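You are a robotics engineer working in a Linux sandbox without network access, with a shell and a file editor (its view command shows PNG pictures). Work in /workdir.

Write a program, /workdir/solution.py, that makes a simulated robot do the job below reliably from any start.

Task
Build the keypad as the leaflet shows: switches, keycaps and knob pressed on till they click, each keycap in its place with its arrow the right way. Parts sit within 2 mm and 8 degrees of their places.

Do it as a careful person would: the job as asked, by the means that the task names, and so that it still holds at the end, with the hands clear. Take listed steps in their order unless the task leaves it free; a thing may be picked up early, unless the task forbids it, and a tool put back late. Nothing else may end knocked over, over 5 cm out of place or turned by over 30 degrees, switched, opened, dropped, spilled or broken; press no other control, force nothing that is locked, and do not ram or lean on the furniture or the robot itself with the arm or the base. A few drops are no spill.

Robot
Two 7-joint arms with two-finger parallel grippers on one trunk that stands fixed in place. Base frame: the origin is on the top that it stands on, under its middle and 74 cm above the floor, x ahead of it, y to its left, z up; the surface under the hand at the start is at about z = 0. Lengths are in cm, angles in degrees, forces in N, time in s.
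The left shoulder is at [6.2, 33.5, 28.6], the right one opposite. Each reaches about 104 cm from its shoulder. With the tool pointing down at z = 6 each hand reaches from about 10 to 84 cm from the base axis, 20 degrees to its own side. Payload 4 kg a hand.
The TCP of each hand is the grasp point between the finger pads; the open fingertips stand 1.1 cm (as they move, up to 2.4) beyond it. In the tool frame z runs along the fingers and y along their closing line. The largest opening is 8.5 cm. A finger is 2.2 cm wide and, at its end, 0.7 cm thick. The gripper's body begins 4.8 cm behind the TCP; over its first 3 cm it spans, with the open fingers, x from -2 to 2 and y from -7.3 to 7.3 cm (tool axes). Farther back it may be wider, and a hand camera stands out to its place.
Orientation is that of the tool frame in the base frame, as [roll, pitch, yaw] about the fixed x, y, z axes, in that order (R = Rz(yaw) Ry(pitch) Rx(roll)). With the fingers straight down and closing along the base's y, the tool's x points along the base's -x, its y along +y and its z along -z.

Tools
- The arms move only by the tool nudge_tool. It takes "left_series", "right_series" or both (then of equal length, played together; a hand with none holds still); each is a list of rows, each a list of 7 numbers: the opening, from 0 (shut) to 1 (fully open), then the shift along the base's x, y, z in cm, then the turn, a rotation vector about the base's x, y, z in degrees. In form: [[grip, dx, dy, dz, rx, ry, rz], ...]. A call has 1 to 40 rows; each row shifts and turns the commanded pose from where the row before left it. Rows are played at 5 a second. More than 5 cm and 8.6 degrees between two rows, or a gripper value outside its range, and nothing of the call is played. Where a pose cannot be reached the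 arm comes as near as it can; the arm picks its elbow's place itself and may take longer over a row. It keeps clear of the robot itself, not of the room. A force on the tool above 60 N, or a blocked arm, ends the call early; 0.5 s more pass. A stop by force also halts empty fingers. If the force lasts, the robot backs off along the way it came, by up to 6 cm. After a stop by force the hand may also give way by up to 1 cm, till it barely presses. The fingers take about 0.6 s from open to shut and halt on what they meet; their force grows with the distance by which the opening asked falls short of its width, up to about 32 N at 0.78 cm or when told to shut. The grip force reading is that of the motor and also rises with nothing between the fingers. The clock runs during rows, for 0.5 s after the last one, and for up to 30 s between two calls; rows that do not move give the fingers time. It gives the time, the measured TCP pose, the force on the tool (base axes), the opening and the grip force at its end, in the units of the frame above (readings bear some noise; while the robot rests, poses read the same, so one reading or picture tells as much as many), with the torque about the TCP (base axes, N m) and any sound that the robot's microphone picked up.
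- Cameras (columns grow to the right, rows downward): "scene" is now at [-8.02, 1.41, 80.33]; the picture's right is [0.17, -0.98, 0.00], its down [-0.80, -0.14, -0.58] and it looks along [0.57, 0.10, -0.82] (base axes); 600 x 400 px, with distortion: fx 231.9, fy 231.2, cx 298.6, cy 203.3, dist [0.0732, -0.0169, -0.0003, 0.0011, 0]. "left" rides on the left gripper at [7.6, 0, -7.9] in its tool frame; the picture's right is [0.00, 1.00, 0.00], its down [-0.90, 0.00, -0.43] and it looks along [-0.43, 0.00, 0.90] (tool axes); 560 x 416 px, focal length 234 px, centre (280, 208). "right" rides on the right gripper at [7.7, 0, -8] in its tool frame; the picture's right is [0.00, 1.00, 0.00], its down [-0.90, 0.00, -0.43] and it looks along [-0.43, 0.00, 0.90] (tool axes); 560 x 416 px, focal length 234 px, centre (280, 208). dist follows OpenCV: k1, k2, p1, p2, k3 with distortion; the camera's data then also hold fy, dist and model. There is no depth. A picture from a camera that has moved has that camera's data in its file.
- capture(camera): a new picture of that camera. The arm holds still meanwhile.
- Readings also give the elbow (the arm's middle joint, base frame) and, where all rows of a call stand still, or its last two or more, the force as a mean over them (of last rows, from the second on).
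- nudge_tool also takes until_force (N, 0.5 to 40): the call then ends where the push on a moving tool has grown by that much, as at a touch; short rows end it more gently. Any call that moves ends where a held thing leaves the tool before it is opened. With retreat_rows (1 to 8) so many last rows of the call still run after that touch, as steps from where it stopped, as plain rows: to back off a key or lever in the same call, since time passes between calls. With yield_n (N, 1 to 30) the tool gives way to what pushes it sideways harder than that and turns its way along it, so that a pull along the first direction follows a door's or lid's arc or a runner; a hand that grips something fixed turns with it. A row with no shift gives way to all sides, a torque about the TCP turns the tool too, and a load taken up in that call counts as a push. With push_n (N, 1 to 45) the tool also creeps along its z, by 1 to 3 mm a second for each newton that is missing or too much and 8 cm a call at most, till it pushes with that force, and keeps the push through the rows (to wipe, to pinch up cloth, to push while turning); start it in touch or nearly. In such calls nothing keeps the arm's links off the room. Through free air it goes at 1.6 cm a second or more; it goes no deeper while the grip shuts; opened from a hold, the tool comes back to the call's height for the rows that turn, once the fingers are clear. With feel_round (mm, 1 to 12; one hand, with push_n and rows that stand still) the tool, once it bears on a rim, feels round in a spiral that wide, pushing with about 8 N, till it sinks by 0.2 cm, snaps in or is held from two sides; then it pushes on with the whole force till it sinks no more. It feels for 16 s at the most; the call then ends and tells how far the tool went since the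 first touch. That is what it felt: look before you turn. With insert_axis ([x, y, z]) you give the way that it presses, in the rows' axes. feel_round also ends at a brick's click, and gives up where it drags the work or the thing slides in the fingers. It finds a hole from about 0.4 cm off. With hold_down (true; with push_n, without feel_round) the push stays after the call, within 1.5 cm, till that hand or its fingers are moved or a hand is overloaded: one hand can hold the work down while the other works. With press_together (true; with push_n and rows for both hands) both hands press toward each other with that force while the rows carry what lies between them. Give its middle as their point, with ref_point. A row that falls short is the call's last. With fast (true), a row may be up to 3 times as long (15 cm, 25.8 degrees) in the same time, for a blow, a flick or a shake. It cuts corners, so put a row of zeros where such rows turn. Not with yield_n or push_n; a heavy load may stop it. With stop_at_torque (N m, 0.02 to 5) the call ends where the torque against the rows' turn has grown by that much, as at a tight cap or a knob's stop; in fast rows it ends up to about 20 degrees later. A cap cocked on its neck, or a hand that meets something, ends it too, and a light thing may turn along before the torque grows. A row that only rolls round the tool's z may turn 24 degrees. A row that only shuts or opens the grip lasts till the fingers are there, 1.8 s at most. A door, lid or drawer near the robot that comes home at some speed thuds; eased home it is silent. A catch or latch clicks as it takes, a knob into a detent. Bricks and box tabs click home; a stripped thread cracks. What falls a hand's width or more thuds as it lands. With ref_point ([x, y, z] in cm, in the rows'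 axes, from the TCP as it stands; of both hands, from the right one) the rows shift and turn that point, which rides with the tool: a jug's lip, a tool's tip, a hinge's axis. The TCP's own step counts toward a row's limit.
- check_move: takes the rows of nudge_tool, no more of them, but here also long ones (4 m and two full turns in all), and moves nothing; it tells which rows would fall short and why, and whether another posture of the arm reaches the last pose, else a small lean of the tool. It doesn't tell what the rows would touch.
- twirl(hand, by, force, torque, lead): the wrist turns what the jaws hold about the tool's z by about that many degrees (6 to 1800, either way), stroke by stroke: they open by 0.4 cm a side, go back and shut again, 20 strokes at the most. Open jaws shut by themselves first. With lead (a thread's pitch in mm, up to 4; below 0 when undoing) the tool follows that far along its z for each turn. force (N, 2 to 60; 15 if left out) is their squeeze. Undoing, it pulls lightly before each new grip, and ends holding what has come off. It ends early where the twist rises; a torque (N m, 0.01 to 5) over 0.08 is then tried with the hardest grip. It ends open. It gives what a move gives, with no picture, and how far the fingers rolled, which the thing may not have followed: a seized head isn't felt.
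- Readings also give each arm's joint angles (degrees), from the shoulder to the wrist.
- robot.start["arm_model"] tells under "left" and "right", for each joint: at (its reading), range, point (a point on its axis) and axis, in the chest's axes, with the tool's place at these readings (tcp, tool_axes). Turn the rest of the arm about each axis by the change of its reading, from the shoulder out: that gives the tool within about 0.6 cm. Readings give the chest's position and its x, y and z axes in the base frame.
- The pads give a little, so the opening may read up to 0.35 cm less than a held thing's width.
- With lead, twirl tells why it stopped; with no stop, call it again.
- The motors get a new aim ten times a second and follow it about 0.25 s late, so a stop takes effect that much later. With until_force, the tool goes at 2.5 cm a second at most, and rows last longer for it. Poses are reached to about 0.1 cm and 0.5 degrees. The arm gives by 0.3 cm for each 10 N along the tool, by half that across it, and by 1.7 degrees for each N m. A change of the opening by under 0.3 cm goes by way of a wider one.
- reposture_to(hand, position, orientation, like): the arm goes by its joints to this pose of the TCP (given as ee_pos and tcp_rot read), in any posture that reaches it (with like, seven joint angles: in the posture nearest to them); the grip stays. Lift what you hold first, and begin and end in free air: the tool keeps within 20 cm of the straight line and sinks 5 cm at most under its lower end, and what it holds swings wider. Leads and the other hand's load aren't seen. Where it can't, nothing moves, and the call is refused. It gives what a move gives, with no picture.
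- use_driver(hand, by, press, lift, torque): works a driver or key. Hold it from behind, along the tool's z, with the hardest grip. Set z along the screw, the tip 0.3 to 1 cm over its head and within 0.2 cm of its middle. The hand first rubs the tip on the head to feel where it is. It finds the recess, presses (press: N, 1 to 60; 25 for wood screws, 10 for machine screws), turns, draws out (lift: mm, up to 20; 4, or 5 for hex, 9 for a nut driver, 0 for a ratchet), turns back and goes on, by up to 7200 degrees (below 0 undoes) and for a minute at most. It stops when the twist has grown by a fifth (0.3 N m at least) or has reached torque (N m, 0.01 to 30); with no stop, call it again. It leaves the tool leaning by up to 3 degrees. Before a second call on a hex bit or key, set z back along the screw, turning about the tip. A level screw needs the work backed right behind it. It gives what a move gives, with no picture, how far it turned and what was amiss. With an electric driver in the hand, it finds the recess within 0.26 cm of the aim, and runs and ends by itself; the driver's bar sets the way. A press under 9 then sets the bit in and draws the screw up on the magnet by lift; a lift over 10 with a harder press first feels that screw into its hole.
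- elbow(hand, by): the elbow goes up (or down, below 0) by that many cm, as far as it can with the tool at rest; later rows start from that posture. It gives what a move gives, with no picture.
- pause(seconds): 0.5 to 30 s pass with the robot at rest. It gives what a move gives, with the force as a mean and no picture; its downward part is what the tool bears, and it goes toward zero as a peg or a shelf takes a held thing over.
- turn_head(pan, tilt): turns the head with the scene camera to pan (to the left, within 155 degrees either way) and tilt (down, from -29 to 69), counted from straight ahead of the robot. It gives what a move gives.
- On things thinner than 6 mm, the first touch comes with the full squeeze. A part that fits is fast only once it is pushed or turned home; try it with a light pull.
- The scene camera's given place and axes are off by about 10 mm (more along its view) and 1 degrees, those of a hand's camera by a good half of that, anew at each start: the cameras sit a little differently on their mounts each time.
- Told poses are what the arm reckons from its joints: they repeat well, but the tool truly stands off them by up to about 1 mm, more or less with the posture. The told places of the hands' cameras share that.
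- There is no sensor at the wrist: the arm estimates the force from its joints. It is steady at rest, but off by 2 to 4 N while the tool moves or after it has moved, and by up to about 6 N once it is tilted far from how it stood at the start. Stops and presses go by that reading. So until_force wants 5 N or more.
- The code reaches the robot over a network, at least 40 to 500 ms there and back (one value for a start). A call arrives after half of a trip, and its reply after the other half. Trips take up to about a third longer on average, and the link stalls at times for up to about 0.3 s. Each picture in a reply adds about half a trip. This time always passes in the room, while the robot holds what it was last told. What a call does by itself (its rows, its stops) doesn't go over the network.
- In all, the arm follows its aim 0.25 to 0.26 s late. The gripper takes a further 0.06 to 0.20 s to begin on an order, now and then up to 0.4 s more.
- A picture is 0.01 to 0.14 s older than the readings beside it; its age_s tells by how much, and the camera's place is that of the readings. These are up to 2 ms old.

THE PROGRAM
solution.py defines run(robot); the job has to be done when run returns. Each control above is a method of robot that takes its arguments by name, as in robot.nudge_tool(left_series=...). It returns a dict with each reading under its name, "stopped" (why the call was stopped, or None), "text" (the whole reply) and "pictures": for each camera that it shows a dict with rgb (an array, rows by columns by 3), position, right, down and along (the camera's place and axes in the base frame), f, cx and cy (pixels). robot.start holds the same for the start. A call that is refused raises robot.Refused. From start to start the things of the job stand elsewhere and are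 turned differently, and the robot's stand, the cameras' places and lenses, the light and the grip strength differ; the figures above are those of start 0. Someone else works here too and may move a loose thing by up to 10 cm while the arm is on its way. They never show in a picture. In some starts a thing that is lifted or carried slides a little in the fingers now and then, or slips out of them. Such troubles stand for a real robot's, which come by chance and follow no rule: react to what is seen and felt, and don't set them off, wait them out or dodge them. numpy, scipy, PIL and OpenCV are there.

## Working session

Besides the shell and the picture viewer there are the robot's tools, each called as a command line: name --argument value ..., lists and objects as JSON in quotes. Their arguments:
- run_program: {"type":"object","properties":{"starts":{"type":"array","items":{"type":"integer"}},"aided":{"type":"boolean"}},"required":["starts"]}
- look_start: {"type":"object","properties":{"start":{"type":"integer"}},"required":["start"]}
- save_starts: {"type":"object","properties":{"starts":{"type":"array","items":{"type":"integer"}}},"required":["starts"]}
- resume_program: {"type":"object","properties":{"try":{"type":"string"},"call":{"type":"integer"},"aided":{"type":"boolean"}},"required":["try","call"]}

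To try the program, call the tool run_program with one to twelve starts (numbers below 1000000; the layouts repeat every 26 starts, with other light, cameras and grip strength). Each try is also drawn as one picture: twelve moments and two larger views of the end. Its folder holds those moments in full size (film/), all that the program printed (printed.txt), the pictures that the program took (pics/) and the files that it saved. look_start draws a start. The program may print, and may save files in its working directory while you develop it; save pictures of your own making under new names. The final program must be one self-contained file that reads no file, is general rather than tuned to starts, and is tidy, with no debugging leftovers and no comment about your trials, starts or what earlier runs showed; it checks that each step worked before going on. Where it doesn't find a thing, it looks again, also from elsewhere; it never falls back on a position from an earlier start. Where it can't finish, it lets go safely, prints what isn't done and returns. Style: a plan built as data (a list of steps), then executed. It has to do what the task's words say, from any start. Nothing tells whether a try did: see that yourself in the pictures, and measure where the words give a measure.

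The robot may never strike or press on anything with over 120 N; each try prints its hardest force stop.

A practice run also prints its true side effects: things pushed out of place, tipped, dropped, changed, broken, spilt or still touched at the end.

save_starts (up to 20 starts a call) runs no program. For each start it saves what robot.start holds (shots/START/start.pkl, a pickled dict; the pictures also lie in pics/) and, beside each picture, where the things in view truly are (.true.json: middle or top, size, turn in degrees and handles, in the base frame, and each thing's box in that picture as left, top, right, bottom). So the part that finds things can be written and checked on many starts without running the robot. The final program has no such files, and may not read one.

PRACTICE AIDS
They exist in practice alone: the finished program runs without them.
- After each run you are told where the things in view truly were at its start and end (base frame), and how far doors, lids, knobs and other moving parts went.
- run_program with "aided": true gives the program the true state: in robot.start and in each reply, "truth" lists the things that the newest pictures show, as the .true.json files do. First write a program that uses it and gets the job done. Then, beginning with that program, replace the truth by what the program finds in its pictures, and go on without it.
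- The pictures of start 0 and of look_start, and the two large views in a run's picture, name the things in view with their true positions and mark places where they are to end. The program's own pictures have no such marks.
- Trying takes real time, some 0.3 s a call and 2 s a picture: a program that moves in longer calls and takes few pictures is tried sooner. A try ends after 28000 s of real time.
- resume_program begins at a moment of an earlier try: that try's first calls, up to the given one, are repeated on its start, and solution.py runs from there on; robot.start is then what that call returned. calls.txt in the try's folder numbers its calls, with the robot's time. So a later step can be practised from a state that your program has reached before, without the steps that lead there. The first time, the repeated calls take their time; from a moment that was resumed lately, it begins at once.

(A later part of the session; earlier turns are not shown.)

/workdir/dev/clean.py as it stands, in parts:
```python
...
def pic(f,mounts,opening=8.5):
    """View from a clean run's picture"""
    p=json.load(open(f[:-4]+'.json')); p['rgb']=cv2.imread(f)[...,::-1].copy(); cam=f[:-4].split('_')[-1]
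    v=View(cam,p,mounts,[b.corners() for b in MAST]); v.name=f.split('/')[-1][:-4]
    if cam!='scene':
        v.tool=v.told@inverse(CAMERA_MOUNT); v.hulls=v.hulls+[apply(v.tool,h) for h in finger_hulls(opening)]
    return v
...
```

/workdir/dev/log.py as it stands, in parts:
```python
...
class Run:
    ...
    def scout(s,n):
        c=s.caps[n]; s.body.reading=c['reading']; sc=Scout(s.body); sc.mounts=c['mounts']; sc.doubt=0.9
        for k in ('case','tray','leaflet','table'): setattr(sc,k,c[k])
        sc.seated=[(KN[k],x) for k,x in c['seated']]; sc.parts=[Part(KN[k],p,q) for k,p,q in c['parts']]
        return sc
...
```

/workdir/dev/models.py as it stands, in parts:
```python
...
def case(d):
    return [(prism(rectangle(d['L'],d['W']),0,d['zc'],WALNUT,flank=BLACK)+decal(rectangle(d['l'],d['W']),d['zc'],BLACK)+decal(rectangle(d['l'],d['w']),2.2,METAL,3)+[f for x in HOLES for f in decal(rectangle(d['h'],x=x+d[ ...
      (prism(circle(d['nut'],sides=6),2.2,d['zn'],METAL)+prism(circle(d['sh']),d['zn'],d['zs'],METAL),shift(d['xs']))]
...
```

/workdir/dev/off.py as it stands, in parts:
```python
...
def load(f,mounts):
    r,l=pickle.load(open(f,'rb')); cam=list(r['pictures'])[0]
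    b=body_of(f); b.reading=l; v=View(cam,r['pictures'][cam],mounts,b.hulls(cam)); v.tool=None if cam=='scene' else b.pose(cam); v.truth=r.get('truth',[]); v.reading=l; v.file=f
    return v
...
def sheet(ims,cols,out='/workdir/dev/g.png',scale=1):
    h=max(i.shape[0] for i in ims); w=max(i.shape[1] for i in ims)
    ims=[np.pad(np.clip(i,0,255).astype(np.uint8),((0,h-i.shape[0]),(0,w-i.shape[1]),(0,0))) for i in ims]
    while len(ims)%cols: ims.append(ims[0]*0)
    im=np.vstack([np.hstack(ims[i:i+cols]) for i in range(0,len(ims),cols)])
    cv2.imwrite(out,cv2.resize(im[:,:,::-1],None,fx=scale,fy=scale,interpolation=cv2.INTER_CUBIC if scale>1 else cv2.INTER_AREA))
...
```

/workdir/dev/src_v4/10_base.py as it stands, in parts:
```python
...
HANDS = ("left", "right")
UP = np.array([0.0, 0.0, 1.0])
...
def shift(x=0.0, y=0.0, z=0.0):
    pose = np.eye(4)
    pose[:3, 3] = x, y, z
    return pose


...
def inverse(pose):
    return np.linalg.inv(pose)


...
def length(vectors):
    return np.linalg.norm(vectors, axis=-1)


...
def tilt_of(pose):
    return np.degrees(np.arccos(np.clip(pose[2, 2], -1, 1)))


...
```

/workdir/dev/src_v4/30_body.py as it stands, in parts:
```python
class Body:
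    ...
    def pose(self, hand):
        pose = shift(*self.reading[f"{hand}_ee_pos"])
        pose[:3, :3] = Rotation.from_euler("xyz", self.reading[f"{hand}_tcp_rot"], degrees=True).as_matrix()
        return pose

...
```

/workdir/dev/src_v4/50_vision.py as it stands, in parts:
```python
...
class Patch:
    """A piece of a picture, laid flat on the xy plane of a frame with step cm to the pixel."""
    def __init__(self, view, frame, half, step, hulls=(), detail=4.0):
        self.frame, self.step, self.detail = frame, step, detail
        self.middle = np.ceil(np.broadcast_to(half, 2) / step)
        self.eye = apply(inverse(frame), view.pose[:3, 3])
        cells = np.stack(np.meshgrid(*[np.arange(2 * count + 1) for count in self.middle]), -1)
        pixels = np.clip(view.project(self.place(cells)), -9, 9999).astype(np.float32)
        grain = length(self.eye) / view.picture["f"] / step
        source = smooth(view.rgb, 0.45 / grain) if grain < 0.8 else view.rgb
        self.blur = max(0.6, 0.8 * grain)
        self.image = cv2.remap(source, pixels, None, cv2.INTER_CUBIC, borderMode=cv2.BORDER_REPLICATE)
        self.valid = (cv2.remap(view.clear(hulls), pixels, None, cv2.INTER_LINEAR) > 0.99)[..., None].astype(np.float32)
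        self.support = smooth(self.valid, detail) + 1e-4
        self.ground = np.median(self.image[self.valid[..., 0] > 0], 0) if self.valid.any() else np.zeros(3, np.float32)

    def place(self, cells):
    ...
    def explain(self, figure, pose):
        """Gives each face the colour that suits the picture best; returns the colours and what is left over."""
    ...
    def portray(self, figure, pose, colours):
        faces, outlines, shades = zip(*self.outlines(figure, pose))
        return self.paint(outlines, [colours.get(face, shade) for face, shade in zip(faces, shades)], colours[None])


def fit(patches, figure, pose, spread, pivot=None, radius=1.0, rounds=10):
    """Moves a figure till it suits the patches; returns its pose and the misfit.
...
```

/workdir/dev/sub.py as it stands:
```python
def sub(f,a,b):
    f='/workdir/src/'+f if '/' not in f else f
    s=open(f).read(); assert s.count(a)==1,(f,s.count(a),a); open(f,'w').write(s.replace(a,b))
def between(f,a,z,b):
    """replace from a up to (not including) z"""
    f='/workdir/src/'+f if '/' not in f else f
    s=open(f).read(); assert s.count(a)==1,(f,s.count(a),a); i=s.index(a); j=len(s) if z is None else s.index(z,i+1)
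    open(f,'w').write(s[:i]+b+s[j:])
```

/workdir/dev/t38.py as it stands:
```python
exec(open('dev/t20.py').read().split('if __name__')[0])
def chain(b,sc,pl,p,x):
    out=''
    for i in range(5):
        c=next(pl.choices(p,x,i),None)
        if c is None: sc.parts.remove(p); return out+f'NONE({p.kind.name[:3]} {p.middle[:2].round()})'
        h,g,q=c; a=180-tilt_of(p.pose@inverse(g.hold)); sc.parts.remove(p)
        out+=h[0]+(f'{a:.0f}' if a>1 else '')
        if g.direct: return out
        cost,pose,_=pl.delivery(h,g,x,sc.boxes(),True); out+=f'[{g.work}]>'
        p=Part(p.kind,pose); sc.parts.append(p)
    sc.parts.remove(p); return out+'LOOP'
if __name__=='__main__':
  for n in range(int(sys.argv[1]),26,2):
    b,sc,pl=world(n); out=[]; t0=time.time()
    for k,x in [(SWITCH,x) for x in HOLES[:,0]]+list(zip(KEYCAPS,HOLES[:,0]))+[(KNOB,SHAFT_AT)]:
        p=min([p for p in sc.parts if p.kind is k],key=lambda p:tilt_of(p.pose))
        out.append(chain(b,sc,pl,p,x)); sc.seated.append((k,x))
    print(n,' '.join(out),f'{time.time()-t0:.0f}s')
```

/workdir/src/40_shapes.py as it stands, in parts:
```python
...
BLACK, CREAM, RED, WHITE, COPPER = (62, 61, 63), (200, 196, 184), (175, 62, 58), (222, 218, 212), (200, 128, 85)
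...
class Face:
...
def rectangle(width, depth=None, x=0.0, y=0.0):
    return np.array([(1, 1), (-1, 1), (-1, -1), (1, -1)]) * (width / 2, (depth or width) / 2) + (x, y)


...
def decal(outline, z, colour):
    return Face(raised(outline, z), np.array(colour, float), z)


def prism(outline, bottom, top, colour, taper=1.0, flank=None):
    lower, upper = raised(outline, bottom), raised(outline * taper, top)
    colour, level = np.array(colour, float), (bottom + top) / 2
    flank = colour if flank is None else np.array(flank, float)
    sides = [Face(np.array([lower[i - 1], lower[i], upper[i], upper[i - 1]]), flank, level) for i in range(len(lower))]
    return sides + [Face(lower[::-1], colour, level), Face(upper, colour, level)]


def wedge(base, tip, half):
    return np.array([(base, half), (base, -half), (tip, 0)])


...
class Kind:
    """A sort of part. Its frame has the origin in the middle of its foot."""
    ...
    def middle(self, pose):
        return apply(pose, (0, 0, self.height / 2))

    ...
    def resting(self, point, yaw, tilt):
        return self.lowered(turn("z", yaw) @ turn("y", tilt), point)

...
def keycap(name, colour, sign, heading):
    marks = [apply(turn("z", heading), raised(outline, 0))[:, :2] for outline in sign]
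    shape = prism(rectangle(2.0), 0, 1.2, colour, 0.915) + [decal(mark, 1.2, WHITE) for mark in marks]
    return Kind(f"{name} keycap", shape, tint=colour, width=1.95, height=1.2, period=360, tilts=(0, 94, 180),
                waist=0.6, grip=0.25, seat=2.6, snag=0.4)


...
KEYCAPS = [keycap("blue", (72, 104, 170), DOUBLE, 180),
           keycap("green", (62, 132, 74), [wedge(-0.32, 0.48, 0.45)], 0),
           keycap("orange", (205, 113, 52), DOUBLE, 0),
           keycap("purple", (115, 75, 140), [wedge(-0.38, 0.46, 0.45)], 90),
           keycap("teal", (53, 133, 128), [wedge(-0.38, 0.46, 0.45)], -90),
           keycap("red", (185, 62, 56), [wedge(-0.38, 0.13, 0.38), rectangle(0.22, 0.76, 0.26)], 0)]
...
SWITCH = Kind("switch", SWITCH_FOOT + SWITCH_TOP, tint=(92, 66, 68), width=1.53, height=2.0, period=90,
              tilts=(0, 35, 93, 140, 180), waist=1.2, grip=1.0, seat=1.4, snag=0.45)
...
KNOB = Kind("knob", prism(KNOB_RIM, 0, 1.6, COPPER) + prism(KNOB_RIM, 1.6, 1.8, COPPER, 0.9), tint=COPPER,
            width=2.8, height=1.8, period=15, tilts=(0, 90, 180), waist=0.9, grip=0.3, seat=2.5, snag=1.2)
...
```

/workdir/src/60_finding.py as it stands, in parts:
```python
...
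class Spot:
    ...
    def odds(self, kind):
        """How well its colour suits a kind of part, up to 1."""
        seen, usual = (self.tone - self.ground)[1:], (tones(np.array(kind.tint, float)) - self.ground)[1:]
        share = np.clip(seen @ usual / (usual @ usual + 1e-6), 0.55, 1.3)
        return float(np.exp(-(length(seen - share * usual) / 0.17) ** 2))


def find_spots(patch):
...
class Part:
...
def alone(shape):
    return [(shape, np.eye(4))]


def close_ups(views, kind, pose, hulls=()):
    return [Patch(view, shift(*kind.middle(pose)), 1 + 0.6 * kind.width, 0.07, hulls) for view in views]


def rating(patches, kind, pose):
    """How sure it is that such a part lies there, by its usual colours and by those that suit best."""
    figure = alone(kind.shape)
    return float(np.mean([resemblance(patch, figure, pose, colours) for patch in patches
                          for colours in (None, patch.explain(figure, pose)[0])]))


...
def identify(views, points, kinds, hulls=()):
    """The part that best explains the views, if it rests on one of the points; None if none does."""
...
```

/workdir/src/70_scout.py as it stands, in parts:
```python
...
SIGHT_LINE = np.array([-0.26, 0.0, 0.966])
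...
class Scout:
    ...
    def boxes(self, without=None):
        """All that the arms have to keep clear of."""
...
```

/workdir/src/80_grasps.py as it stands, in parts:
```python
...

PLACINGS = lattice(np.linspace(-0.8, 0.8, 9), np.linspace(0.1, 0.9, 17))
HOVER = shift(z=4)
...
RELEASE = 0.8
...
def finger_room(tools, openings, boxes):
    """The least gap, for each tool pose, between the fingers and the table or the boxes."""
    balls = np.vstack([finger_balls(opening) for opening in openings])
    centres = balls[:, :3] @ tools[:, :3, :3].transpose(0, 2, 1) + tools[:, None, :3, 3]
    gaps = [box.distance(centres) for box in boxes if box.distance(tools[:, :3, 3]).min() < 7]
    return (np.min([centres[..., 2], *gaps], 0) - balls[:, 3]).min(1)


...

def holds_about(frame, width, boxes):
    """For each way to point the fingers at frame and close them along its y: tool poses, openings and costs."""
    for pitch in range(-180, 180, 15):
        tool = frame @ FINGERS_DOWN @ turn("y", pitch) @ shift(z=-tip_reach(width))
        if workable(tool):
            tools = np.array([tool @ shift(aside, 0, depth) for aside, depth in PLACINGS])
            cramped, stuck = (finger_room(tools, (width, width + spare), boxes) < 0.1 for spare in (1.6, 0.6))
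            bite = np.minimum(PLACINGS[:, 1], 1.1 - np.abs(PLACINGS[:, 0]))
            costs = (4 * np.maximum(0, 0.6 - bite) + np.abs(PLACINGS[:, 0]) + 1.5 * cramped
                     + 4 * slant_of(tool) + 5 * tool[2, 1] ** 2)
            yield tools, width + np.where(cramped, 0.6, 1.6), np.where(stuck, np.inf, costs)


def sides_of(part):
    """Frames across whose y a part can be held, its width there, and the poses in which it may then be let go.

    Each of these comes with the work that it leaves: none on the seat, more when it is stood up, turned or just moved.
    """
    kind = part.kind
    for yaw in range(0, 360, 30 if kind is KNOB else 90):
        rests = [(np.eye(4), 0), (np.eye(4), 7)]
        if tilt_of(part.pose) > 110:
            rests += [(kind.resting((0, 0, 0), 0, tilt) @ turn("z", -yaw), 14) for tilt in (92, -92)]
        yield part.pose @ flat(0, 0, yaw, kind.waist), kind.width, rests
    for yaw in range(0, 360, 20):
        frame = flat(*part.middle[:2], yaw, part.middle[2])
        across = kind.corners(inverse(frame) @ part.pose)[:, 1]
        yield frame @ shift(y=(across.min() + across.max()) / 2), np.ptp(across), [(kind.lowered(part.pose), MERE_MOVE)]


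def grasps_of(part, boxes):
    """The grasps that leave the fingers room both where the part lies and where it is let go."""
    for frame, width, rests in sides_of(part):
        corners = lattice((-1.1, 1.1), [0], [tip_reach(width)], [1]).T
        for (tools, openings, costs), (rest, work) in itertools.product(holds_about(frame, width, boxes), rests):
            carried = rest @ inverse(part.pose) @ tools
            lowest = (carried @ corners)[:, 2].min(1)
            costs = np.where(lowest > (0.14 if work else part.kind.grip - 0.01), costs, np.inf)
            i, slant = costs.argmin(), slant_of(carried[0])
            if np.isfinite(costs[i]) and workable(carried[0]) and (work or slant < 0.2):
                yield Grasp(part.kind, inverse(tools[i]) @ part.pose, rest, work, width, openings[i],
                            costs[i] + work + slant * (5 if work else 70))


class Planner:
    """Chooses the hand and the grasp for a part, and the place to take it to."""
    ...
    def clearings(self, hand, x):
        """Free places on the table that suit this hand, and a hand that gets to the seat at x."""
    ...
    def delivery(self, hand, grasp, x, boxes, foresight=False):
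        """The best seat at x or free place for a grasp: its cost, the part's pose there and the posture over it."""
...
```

View /tmp/g.png

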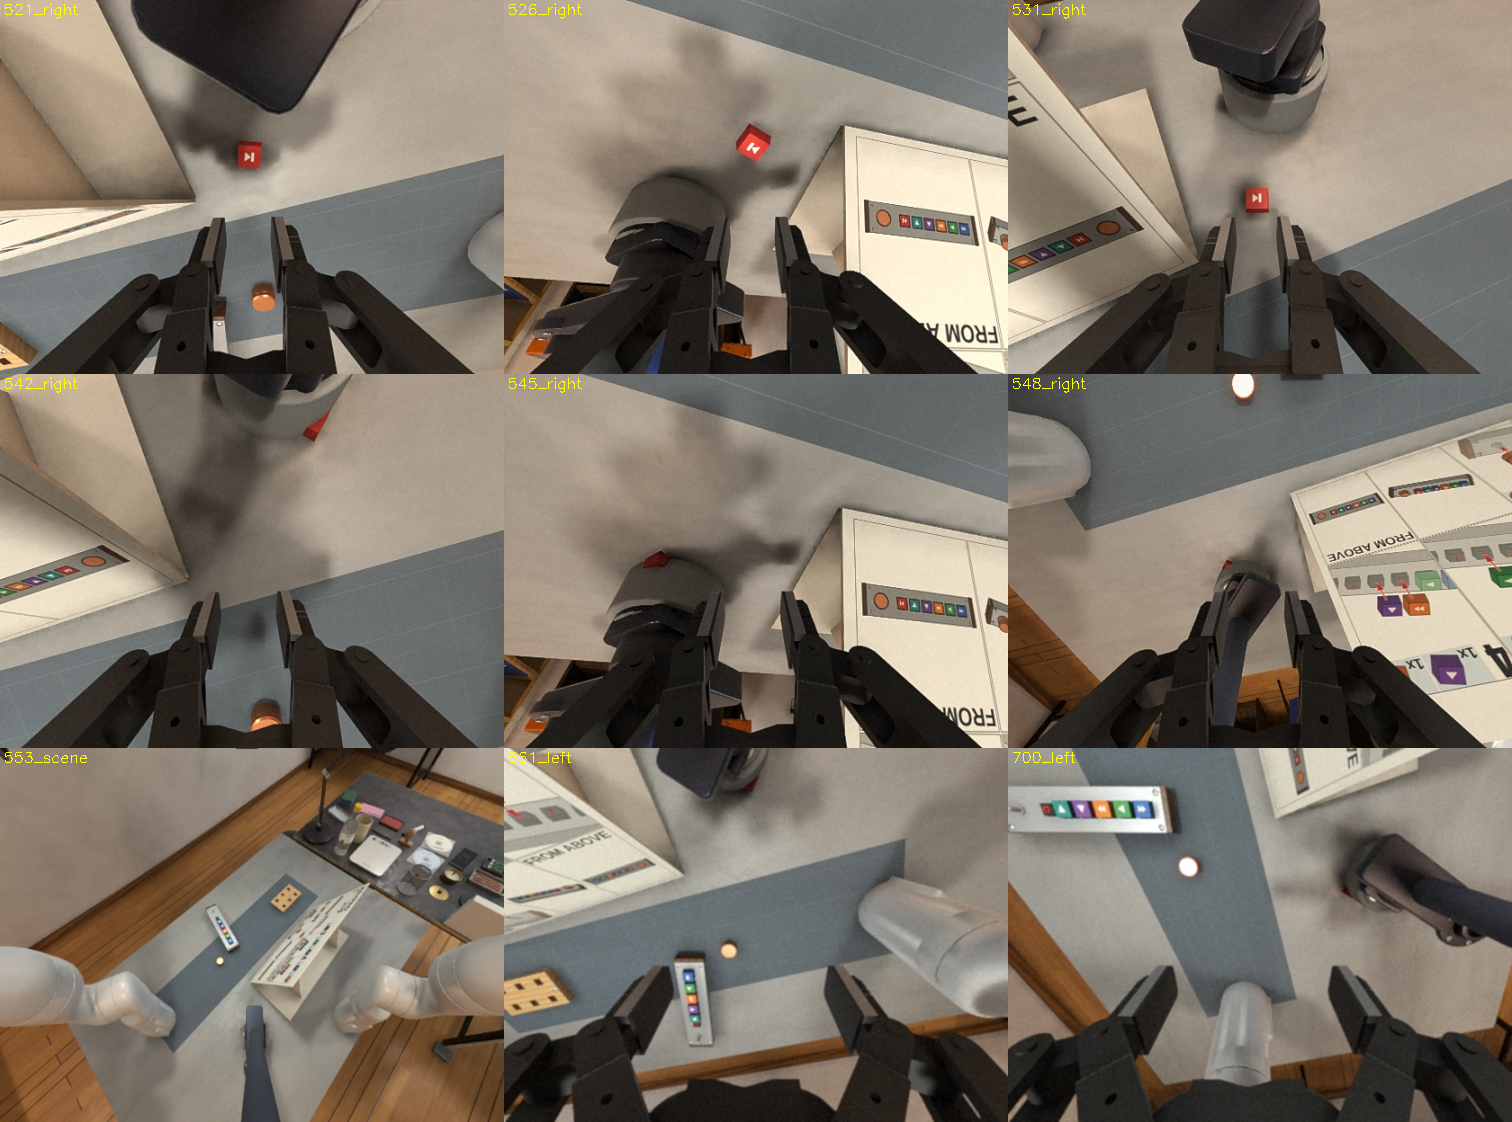

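```bash
cd /workdir && cat dev/t43.py; cat dev/two.sh; cat > dev/t53.py <<'E'
exec(open('/workdir/dev/clean.py').read())
R=Run('020_start69'); sc=R.scout(60); body=R.body; pl=Planner(body,sc); sc.parts=[]
p=pl.clearings('right',0)[0][:3,3]; print(p, sc.case[:3,3])
for kind in (KEYCAPS[0],KNOB,SWITCH):
  for tilt in kind.tilts[1:]:
    part=Part(kind,kind.resting(p,20,tilt))
    gs=list(grasps_of(part,[]))
    print(kind.name,tilt)
    for g in sorted([g for g in gs if g.work<21],key=lambda g:g.cost)[:8]:
        t=part.pose@inverse(g.hold); t2=g.rest@inverse(g.hold)
        print('   work',g.work,'cost %.1f'%g.cost,'tilt %.0f %.0f'%(180-tilt_of(t),180-tilt_of(t2)),'cam %.2f %.2f'%(t[2,0],t2[2,0]),'room %.2f'%finger_room(t2[None],(g.width,g.width+RELEASE),[])[0], g.kind.middle(g.hold),
          ['%.1f'%pl.delivery(h,g,0,sc.boxes())[0] for h in HANDS])
E
python dev/t53.py
```

```text
exec(open('dev/t38.py').read().split('\nif __name__')[0])
rg=np.random.default_rng(int(sys.argv[2]) if len(sys.argv)>2 else 0); tot=0
def jolt(pose): 
    a=rg.uniform(0,7); d=rg.uniform(5,10); return shift(d*np.cos(a),d*np.sin(a))@shift(*pose[:3,3])@turn('z',rg.uniform(-35,35))@shift(*-pose[:3,3])@pose
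def free(pts,boxes,b): return min(box.distance(pts).min() for box in boxes+MAST)>0.5 and min(length(pts[:,:2]-c.shoulder[:2]).min() for c in b.chains.values())>6
for n in range(int(sys.argv[1]),26,2):
    for rep in range(5):
        b,sc,pl=world(n)
        i=rg.integers(6); k,x=[(KEYCAPS[i],HOLES[i,0]),(KEYCAPS[i],HOLES[i,0]),(KEYCAPS[5*(i%2)],HOLES[5*(i%2),0]),(KNOB,SHAFT_AT),(SWITCH,HOLES[i,0])][rep]
        sc.seated=[(SWITCH,y) for y in HOLES[:,0] if k is not SWITCH or y<x]+[(c,y) for c,y in zip(KEYCAPS,HOLES[:,0]) if y<x and k is not SWITCH]
        p=[p for p in sc.parts if p.kind is k]; p=p[rg.integers(len(p))]; sc.doubt=0
        for _ in range(50):
            if rep in(2,3):
                q=jolt(sc.case); pts=apply(q,lattice(np.linspace(-11.5,11.5,12),(-2.6,2.6),(0.3,2)))
                B=sc.boxes(); B=B[1:6]+[o.kind.box(o.pose) for o in sc.parts if o.kind is not SWITCH]
                if free(pts,B,b) and min(map(sc.inland,pts))>0: sc.case=q; break
            else:
                q=jolt(p.pose)
                if free(k.corners(q),sc.boxes(p)[1:],b) and sc.inland(q[:3,3])>0: p.pose=q; break
        sc.doubt=0.9; tot+=1; at=p.middle; out=chain(b,sc,pl,p,x)
        if 'NONE' in out or 'LOOP' in out: print(n,rep,k.name,x,at,'case',sc.case[:2,3],round(yaw_of(sc.case)),'in leaflet',apply(inverse(sc.leaflet),[at,apply(sc.case,(x,0,0))])[:,:2].round(1).tolist(),out)
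print(tot)
export OMP_NUM_THREADS=1 OPENBLAS_NUM_THREADS=1
f=$1; shift
python $f 0 "$@" > /tmp/a.txt 2>&1 & python $f 1 "$@" > /tmp/b.txt 2>&1; wait; cat /tmp/a.txt /tmp/b.txt
[55. -3.  0.] [50.145  6.15   0.   ]
blue keycap 94
blue keycap 180
knob 90
   work 7 cost 10.9 tilt 60 30 cam 0.87 -0.50 room 0.20 [ 0.2   -0.     2.006] ['1.0', '0.5']
   work 7 cost 11.0 tilt 30 60 cam -0.50 0.87 room 0.27 [-0.6   -0.     1.856] ['2.0', '0.9']
   work 0 cost 13.4 tilt 60 30 cam 0.87 -0.50 room 0.37 [ 0.2   -0.     2.206] ['1.9', '2.0']
knob 180
   work 14 cost 17.6 tilt 60 28 cam 0.87 -0.47 room 0.38 [-0.4   -0.     1.906] ['1.0', '0.4']
   work 14 cost 17.6 tilt 60 28 cam 0.87 -0.47 room 0.38 [-0.4   -0.     1.906] ['1.0', '0.4']
   work 14 cost 17.6 tilt 60 28 cam 0.87 -0.47 room 0.38 [-0.4   -0.     1.906] ['1.0', '0.4']
   work 14 cost 17.6 tilt 60 28 cam 0.87 -0.47 room 0.38 [-0.4    0.     1.906] ['1.0', '0.4']
   work 14 cost 17.6 tilt 60 28 cam 0.87 -0.47 room 0.38 [-0.4    0.     1.906] ['1.0', '0.4']
   work 14 cost 17.6 tilt 60 28 cam 0.87 -0.47 room 0.38 [-0.4   -0.     1.906] ['1.0', '0.4']
   work 14 cost 17.6 tilt 60 28 cam 0.87 -0.47 room 0.38 [-0.4   -0.     1.906] ['1.0', '0.4']
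   work 14 cost 17.6 tilt 60 28 cam 0.87 -0.47 room 0.38 [-0.4    0.     1.906] ['1.0', '0.4']
switch 35
   work 0 cost 2.3 tilt 35 0 cam 0.57 -0.00 room 1.00 [0.   0.   2.38] ['inf', 'inf']
   work 0 cost 2.3 tilt 35 0 cam -0.57 -0.00 room 1.00 [-0.   -0.    2.38] ['inf', 'inf']
   work 0 cost 5.4 tilt 20 15 cam -0.34 0.26 room 1.06 [-0.852 -0.     2.473] ['inf', 'inf']
   work 0 cost 5.4 tilt 20 15 cam 0.34 -0.26 room 1.06 [0.852 0.    2.473] ['inf', 'inf']
   work 0 cost 6.6 tilt 50 15 cam 0.77 0.26 room 1.06 [-0.852 -0.     2.473] ['inf', 'inf']
   work 7 cost 7.4 tilt 20 15 cam -0.34 0.26 room 0.37 [-0.052 -0.     1.973] ['0.7', '0.1']
   work 7 cost 7.4 tilt 20 15 cam 0.34 -0.26 room 0.37 [0.052 0.    1.973] ['0.6', '0.3']
   work 7 cost 7.9 tilt 5 30 cam -0.09 0.50 room 0.23 [-0.1   -0.     2.003] ['0.7', '0.5']
switch 93
   work 7 cost 11.9 tilt 63 30 cam 0.89 -0.50 room 0.33 [-0.3    0.     2.353] ['1.0', '0.6']
   work 7 cost 12.1 tilt 33 60 cam -0.54 0.87 room 0.25 [-0.173 -0.     2.38 ] ['2.0', '0.9']
switch 140
   work 14 cost 16.4 tilt 50 2 cam 0.77 0.03 room 0.26 [-0.4   0.    1.88] ['0.6', '0.3']
   work 14 cost 16.6 tilt 20 28 cam 0.34 -0.47 room 0.22 [ 0.373 -0.     2.08 ] ['1.0', '0.4']
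   work 14 cost 16.6 tilt 20 28 cam -0.34 0.47 room 0.22 [-0.373 -0.     2.08 ] ['0.7', '0.6']
   work 14 cost 16.7 tilt 35 13 cam -0.57 0.22 room 0.22 [0.207 0.    2.078] ['0.6', '0.3']
   work 14 cost 16.7 tilt 35 13 cam 0.57 -0.22 room 0.31 [-0.007  0.     2.128] ['0.6', '0.3']
   work 14 cost 17.0 tilt 5 43 cam -0.09 0.68 room 0.23 [-0.741 -0.     1.889] ['1.1', '0.5']
   work 14 cost 17.5 tilt 65 17 cam 0.91 0.29 room 0.18 [-0.407  0.     1.932] ['0.6', '0.3']
   work 14 cost 18.0 tilt 10 58 cam 0.17 0.85 room 0.22 [-0.7   -0.     1.857] ['1.7', '1.0']
switch 180
```

```bash
cd /workdir && python - <<'E'
exec(open('dev/sub.py').read())
sub('40_shapes.py','''def wedge(''','''def hollow(outline, depth, colour, marks=()):
    """A recess in the underside of a body, with marks in it; all other faces hide it."""
    *walls, _, ceiling = prism(outline[::-1], 0, depth, colour)
    return [Face(face.corners, face.colour, np.inf) for face in (ceiling, *marks, *walls)]


def shell(outline, top, colour, taper, mouth):
    """A prism whose underside is just a rim; mouth is the share of its width that is open."""
    *sides, _, lid = prism(outline, 0, top, colour, taper)
    rim = [decal(np.array([a, a * mouth, b * mouth, b]), 0, colour) for a, b in zip(outline, np.roll(outline, -1, 0))]
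    return [*sides, *rim, lid]


def wedge(''')
sub('40_shapes.py','''    shape = prism(rectangle(2.0), 0, 1.2, colour, 0.915) + [decal(mark, 1.2, WHITE) for mark in marks]
''','''    socket = decal(rectangle(0.45)[::-1], 0.45, np.multiply(colour, 0.55))
    shape = (hollow(rectangle(1.74), 0.8, colour, [socket]) + shell(rectangle(2.0), 1.2, colour, 0.915, 0.87)
             + [decal(mark, 1.2, WHITE) for mark in marks])
''')
E
cat > dev/t54.py <<'E'
exec(open('/workdir/dev/clean.py').read())
M=pickle.load(open('dev/m021.pkl','rb')); m=M[111][0]
V=[pic(f'runs/021_start111/pics/{n}_right.png',m,3.5) for n in (579,582,590,593,677,690)]
k=KEYCAPS[3]; pose=k.resting((31.3,10.6,0),0,180)
P=close_ups(V,k,pose); pose,e=fit(P,alone(k.shape),pose,(1,1,.3,0,0,20),P[0].frame,rounds=20); print(k.middle(pose),e,rating(P,k,pose))
c=k.tint
def sh(w=1.74,d=0.8,s=0.45,sz=0.45): return hollow(rectangle(w),d,c,[decal(rectangle(s)[::-1],sz,np.multiply(c,.55))])+shell(rectangle(2.0),1.2,c,0.915,w/2)
for name,vals in dict(w=(1.6,1.66,1.7,1.74,1.8),d=(0.5,0.6,0.7,0.8,0.9,1.0),s=(.4,.45,.5,.55),sz=(.2,.3,.4,.5,.6,.7)).items():
    print(name,[(x,round(fit(P,alone(sh(**{name:x})),pose,(1,1,.3,0,0,20),P[0].frame)[1])) for x in vals])
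sheet([p.image for p in P]+[p.portray(alone(k.shape),pose,{None:p.ground}) for p in P]+[p.portray(alone(k.shape),pose,p.explain(alone(k.shape),pose)[0]) for p in P],6,scale=3)
E
python dev/t54.py
```

```text
[31.279 10.638  0.579] 7656.286197655507 0.815415640672048
w [(1.6, 8810), (1.66, 8278), (1.7, 7929), (1.74, 7656), (1.8, 7478)]
d [(0.5, 6981), (0.6, 7100), (0.7, 7371), (0.8, 7656), (0.9, 7862), (1.0, 8008)]
s [(0.4, 7665), (0.45, 7656), (0.5, 7713), (0.55, 7812)]
sz [(0.2, 7965), (0.3, 7828), (0.4, 7693), (0.5, 7657), (0.6, 7782), (0.7, 7882)]
```

View /workdir/dev/g.png

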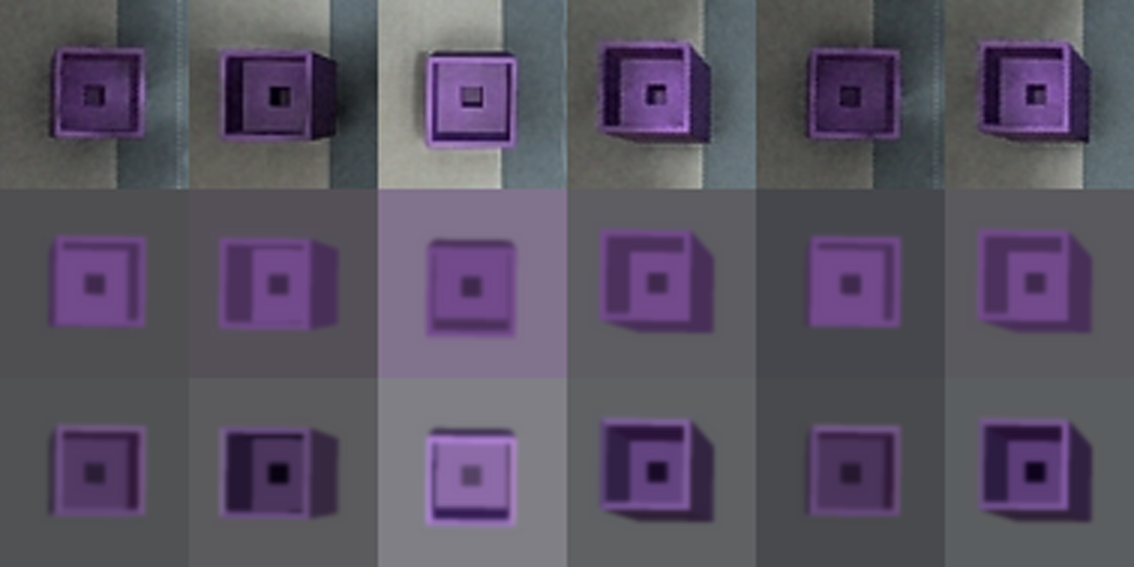

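```bash
cd /workdir && python - <<'E'
exec(open('dev/sub.py').read())
between('40_shapes.py','def hollow(','def wedge(','''def shell(outline, top, colour, taper, mouth, depth, ceiling, marks=()):
    """A prism with a recess in its underside, which narrows from the share mouth of its width to the share ceiling."""
    *sides, _, lid = prism(outline, 0, top, colour, taper)
    *walls, _, inside = prism(outline[::-1] * mouth, 0, depth, np.multiply(colour, 0.85), ceiling / mouth)
    recess = [Face(face.corners, face.colour, np.inf) for face in (inside, *marks, *walls)]
    rim = [decal(np.array([a, a * mouth, b * mouth, b]), 0, colour) for a, b in zip(outline, np.roll(outline, -1, 0))]
    return [*recess, *sides, *rim, lid]


''')
between('40_shapes.py','    socket = decal','    return Kind(f"{name}','''    socket = decal(rectangle(0.44)[::-1], 0.48, np.multiply(colour, 0.5))
    shape = shell(rectangle(2.0), 1.2, colour, 0.915, 0.88, 0.48, 0.8, [socket])
    shape += [decal(mark, 1.2, WHITE) for mark in marks]
''')
sub('50_vision.py','''        self.ground = np.median(self.image[self.valid[..., 0] > 0], 0) if self.valid.any() else np.zeros(3, np.float32)
''','''        seen = self.image[self.valid[..., 0] > 0] if self.valid.any() else np.zeros((1, 3), np.float32)
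        level = seen.mean(1, keepdims=True)
        self.ground = np.median(level) + np.median(seen - level, 0)
''')
s=open('dev/t54.py').read()
a=s.index('def sh('); b=s.index('    print(name')
open('dev/t54.py','w').write(s[:a]+'''def sh(w=.88,d=0.48,t=.8): return shell(rectangle(2.0),1.2,c,0.915,w,d,t,[decal(rectangle(.44)[::-1],d,np.multiply(c,.5))])
for name,vals in dict(w=(.85,.87,.88,.89,.91),d=(.35,.4,.45,0.5,.55),t=(.76,.78,.8,.82,.84,.86)).items():
'''+s[b:])
E
python dev/t54.py
```

```text
[31.278 10.638  0.58 ] 6953.882863263872 0.8600392391284307
w [(0.85, 7186), (0.87, 6994), (0.88, 6954), (0.89, 6931), (0.91, 7028)]
d [(0.35, 6844), (0.4, 6787), (0.45, 6844), (0.5, 7045), (0.55, 7291)]
t [(0.76, 7253), (0.78, 7093), (0.8, 6954), (0.82, 6822), (0.84, 6796), (0.86, 6819)]
```

```bash
cd /workdir && python - <<'E'
exec(open('dev/sub.py').read())
sub('40_shapes.py','[::-1], 0.48, np','[::-1], 0.42, np')
sub('40_shapes.py','0.88, 0.48, 0.8, [socket]','0.885, 0.42, 0.84, [socket]')
sub('80_grasps.py','np.linspace(0.1, 0.9, 17))','np.linspace(-0.25, 0.9, 24))')
sub('80_grasps.py','''        rests = [(np.eye(4), 0), (np.eye(4), 7)]
''','''        rests = [(np.eye(4), 0)] * int(tilt_of(part.pose) < 60) + [(np.eye(4), 7)]
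''')
sub('80_grasps.py','def holds_about(frame, width, boxes):','def holds_about(frame, width, boxes, least_bite):')
sub('80_grasps.py','np.where(stuck, np.inf, costs)','np.where(stuck | (bite < least_bite), np.inf, costs)')
sub('80_grasps.py','''        for (tools, openings, costs), (rest, work) in itertools.product(holds_about(frame, width, boxes), rests):
''','''        holds = holds_about(frame, width, boxes, least_bite)
        for (tools, openings, costs), (rest, work) in itertools.product(holds, rests):
''')
sub('80_grasps.py','''    for frame, width, rests in sides_of(part):
''','''    least_bite = -0.3 if part.kind in KEYCAPS and tilt_of(part.pose) > 60 else 0.09
    for frame, width, rests in sides_of(part):
''')
E
python dev/t53.py | head -32
cat > dev/t55.py <<'E'
exec(open('/workdir/dev/clean.py').read())
M=pickle.load(open('dev/m021.pkl','rb'))
pairs=[(111,a,b) for a,b in ((579,582),(590,593),(604,607),(677,680),(687,690),(701,704),(773,777),(784,787),(798,801))]+[(114,a,b) for a,b in ((448,452),(461,464),(490,493),(520,523),(549,552),(562,565),(592,595),(620,624),(650,653),(680,683),(713,716),(743,746),(755,758),(784,787),(796,799),(847,850),(856,859))]
ims=[]
for s,a,b in pairs[int(sys.argv[1])::2]:
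    V=[pic(glob.glob(f'runs/021_start{s}/pics/{n}_*.png')[0],M[s][0],3.5) for n in (b,a)]
    aim=[(v.told[:3,3],v.tool[:3,:3]@SIGHT_LINE) for v in V]; p=aim[0][0]+aim[0][1]*(1-aim[0][0][2])/aim[0][1][2]
    k=KEYCAPS[3 if s==111 else 1]
    sp=sorted(find_spots(Patch(V[0],shift(*p),20,.25)),key=lambda q:length(q.point-p))[0]
    t=time.time(); r=identify(V,[sp.point-UP],[k,SWITCH])
    print(s,a,p,'odds %.2f str %.3f'%(sp.odds(k),sp.strength),r and (r.kind.name,r.middle,round(tilt_of(r.pose)),r.pose[:2,2],round(r.score,2)),'%.1fs'%(time.time()-t))
    if r:
        P=close_ups(V,r.kind,r.pose); ims+=[x for q in P for x in (q.image,q.portray(alone(r.kind.shape),r.pose,{None:q.ground}))]
sheet(ims,12,f'/tmp/g{sys.argv[1]}.png',2)
E
sh dev/two.sh dev/t55.py; python -c "
import cv2,numpy as np
cv2.imwrite('/tmp/g.png',np.vstack([cv2.imread(f'/tmp/g{i}.png') for i in (0,1)]))"
```

```text
[55. -3.  0.] [50.145  6.15   0.   ]
blue keycap 94
   work 7 cost 13.1 tilt 64 30 cam 0.90 -0.50 room 0.28 [0.   0.   2.58] ['1.0', '0.6']
   work 7 cost 13.4 tilt 34 60 cam -0.56 0.87 room 0.25 [-0.6  -0.    2.43] ['2.0', '0.9']
blue keycap 180
   work 14 cost 19.6 tilt 60 28 cam 0.87 -0.47 room 0.23 [-0.6  -0.    2.38] ['1.0', '0.4']
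   work 14 cost 19.6 tilt 60 28 cam 0.87 -0.47 room 0.23 [-0.6  -0.    2.38] ['1.0', '0.4']
   work 14 cost 19.6 tilt 60 28 cam 0.87 -0.47 room 0.23 [-0.6  -0.    2.38] ['1.0', '0.4']
   work 14 cost 19.6 tilt 60 28 cam 0.87 -0.47 room 0.23 [-0.6  -0.    2.38] ['1.0', '0.4']
   work 14 cost 20.1 tilt 30 58 cam -0.50 0.85 room 0.21 [0.   0.   2.58] ['2.1', '1.1']
   work 14 cost 20.1 tilt 30 58 cam -0.50 0.85 room 0.21 [-0.    0.    2.58] ['2.1', '1.1']
   work 14 cost 20.1 tilt 30 58 cam -0.50 0.85 room 0.21 [-0.    0.    2.58] ['2.1', '1.1']
   work 14 cost 20.1 tilt 30 58 cam -0.50 0.85 room 0.21 [-0.   -0.    2.58] ['2.1', '1.1']
knob 90
   work 7 cost 10.9 tilt 60 30 cam 0.87 -0.50 room 0.20 [ 0.2   -0.     2.006] ['1.0', '0.5']
   work 7 cost 11.0 tilt 30 60 cam -0.50 0.87 room 0.25 [-0.6   -0.     1.806] ['2.0', '0.9']
knob 180
   work 14 cost 17.6 tilt 60 28 cam 0.87 -0.47 room 0.38 [-0.4   -0.     1.906] ['1.0', '0.4']
   work 14 cost 17.6 tilt 60 28 cam 0.87 -0.47 room 0.38 [-0.4   -0.     1.906] ['1.0', '0.4']
   work 14 cost 17.6 tilt 60 28 cam 0.87 -0.47 room 0.38 [-0.4   -0.     1.906] ['1.0', '0.4']
   work 14 cost 17.6 tilt 60 28 cam 0.87 -0.47 room 0.20 [-0.6    0.     1.806] ['1.0', '0.4']
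   work 14 cost 17.6 tilt 60 28 cam 0.87 -0.47 room 0.38 [-0.4    0.     1.906] ['1.0', '0.4']
   work 14 cost 17.6 tilt 60 28 cam 0.87 -0.47 room 0.38 [-0.4   -0.     1.906] ['1.0', '0.4']
   work 14 cost 17.6 tilt 60 28 cam 0.87 -0.47 room 0.38 [-0.4   -0.     1.906] ['1.0', '0.4']
   work 14 cost 17.6 tilt 60 28 cam 0.87 -0.47 room 0.38 [-0.4    0.     1.906] ['1.0', '0.4']
switch 35
   work 0 cost 2.3 tilt 35 0 cam 0.57 -0.00 room 1.00 [0.   0.   2.38] ['inf', 'inf']
   work 0 cost 2.3 tilt 35 0 cam -0.57 -0.00 room 1.00 [-0.   -0.    2.38] ['inf', 'inf']
   work 0 cost 5.4 tilt 20 15 cam -0.34 0.26 room 1.06 [-0.852 -0.     2.473] ['inf', 'inf']
   work 0 cost 5.4 tilt 20 15 cam 0.34 -0.26 room 1.06 [0.852 0.    2.473] ['inf', 'inf']
   work 0 cost 6.6 tilt 50 15 cam 0.77 0.26 room 1.06 [-0.852 -0.     2.473] ['inf', 'inf']
   work 7 cost 7.4 tilt 20 15 cam -0.34 0.26 room 0.37 [-0.052 -0.     1.973] ['0.7', '0.1']
111 579 [31.103 11.018  1.   ] odds 1.00 str 0.053 ('purple keycap', array([31.279, 10.651,  0.6  ]), 180, array([0., 0.]), 0.89) 0.6s
111 604 [30.346 11.167  1.   ] odds 0.97 str 0.071 ('purple keycap', array([31.323, 10.555,  0.6  ]), 180, array([ 0., -0.]), 0.86) 0.8s
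111 687 [31.265 10.824  1.   ] odds 0.95 str 0.101 ('purple keycap', array([31.28 , 10.635,  0.6  ]), 180, array([0., 0.]), 0.89) 0.6s
111 773 [31.539 10.832  1.   ] odds 0.96 str 0.100 ('purple keycap', array([31.266, 10.646,  0.6  ]), 180, array([0., 0.]), 0.91) 0.6s
111 798 [30.307 11.211  1.   ] odds 0.97 str 0.072 ('purple keycap', array([31.329, 10.547,  0.6  ]), 180, array([0., 0.]), 0.87) 0.6s
114 461 [55.146 -8.976  1.   ] odds 0.95 str 0.098 ('green keycap', array([55.052, -8.998,  0.956]), 94, array([ 0.562, -0.824]), 0.93) 1.0s
114 520 [55.083 -8.951  1.   ] odds 0.96 str 0.127 ('green keycap', array([54.55 , -8.996,  0.956]), 94, array([ 0.004, -0.998]), 0.92) 0.9s
114 562 [55.097 -9.042  1.   ] odds 0.82 str 0.123 ('green keycap', array([55.122, -9.111,  0.956]), 94, array([ 0.878, -0.473]), 0.91) 0.9s
114 620 [52.079  5.983  1.   ] odds 0.97 str 0.135 ('green keycap', array([52.121,  5.942,  0.956]), 94, array([ 0.983, -0.169]), 0.94) 0.9s
114 680 [58.061 -8.895  1.   ] odds 0.95 str 0.085 ('green keycap', array([58.048, -8.894,  0.956]), 94, array([-0.026,  0.997]), 0.92) 0.8s
114 743 [57.926 -2.923  1.   ] odds 0.99 str 0.128 ('green keycap', array([57.822, -3.233,  0.956]), 94, array([ 0.656, -0.752]), 0.91) 1.0s
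114 784 [58.078 -8.952  1.   ] odds 0.97 str 0.124 ('green keycap', array([58.083, -9.078,  0.956]), 94, array([ 0.651, -0.756]), 0.92) 1.0s
114 847 [ 47.457 -11.963   1.   ] odds 0.95 str 0.171 ('green keycap', array([ 47.577, -12.432,   0.6  ]), 180, array([0., 0.]), 0.87) 0.6s
111 590 [31.29  10.768  1.   ] odds 0.96 str 0.101 ('purple keycap', array([31.268, 10.639,  0.6  ]), 180, array([0., 0.]), 0.88) 0.6s
111 677 [31.537 10.762  1.   ] odds 0.99 str 0.058 ('purple keycap', array([31.269, 10.651,  0.6  ]), 180, array([0., 0.]), 0.89) 0.6s
111 701 [30.296 11.147  1.   ] odds 0.98 str 0.072 ('purple keycap', array([31.341, 10.537,  0.6  ]), 180, array([0., 0.]), 0.86) 0.6s
111 784 [31.02  10.525  1.   ] odds 1.00 str 0.052 ('purple keycap', array([31.266, 10.64 ,  0.6  ]), 180, array([0., 0.]), 0.88) 0.6s
114 448 [55.146 -9.013  1.   ] odds 0.97 str 0.142 ('green keycap', array([55.075, -9.033,  0.956]), 94, array([ 0.563, -0.823]), 0.92) 1.1s
114 490 [52.074  6.012  1.   ] odds 0.98 str 0.116 ('green keycap', array([51.917,  5.906,  0.956]), 94, array([ 0.581, -0.811]), 0.92) 1.1s
114 549 [55.059 -9.065  1.   ] odds 0.98 str 0.134 ('green keycap', array([55.082, -9.085,  0.956]), 94, array([ 0.867, -0.493]), 0.94) 1.0s
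114 592 [55.056  3.     1.   ] odds 0.98 str 0.133 ('green keycap', array([55.035,  3.004,  0.956]), 94, array([ 0.982, -0.175]), 0.95) 0.9s
114 650 [51.954  6.167  1.   ] odds 0.95 str 0.137 ('green keycap', array([51.691,  6.212,  0.956]), 94, array([0.331, 0.941]), 0.9) 0.9s
114 713 [46.141 12.035  1.   ] odds 0.91 str 0.120 ('green keycap', array([46.391, 11.748,  0.956]), 94, array([-0.639, -0.766]), 0.88) 1.0s
114 755 [57.827 -3.123  1.   ] odds 0.98 str 0.145 ('green keycap', array([57.826, -3.204,  0.956]), 94, array([ 0.656, -0.751]), 0.93) 1.0s
114 796 [58.155 -8.98   1.   ] odds 0.95 str 0.134 ('green keycap', array([58.077, -9.051,  0.956]), 94, array([ 0.639, -0.766]), 0.94) 1.1s
114 856 [22.542 18.966  1.   ] odds 0.21 str 0.117 ('green keycap', array([22.762, 19.773,  0.6  ]), 0, array([0., 0.]), 0.88) 0.9s
```

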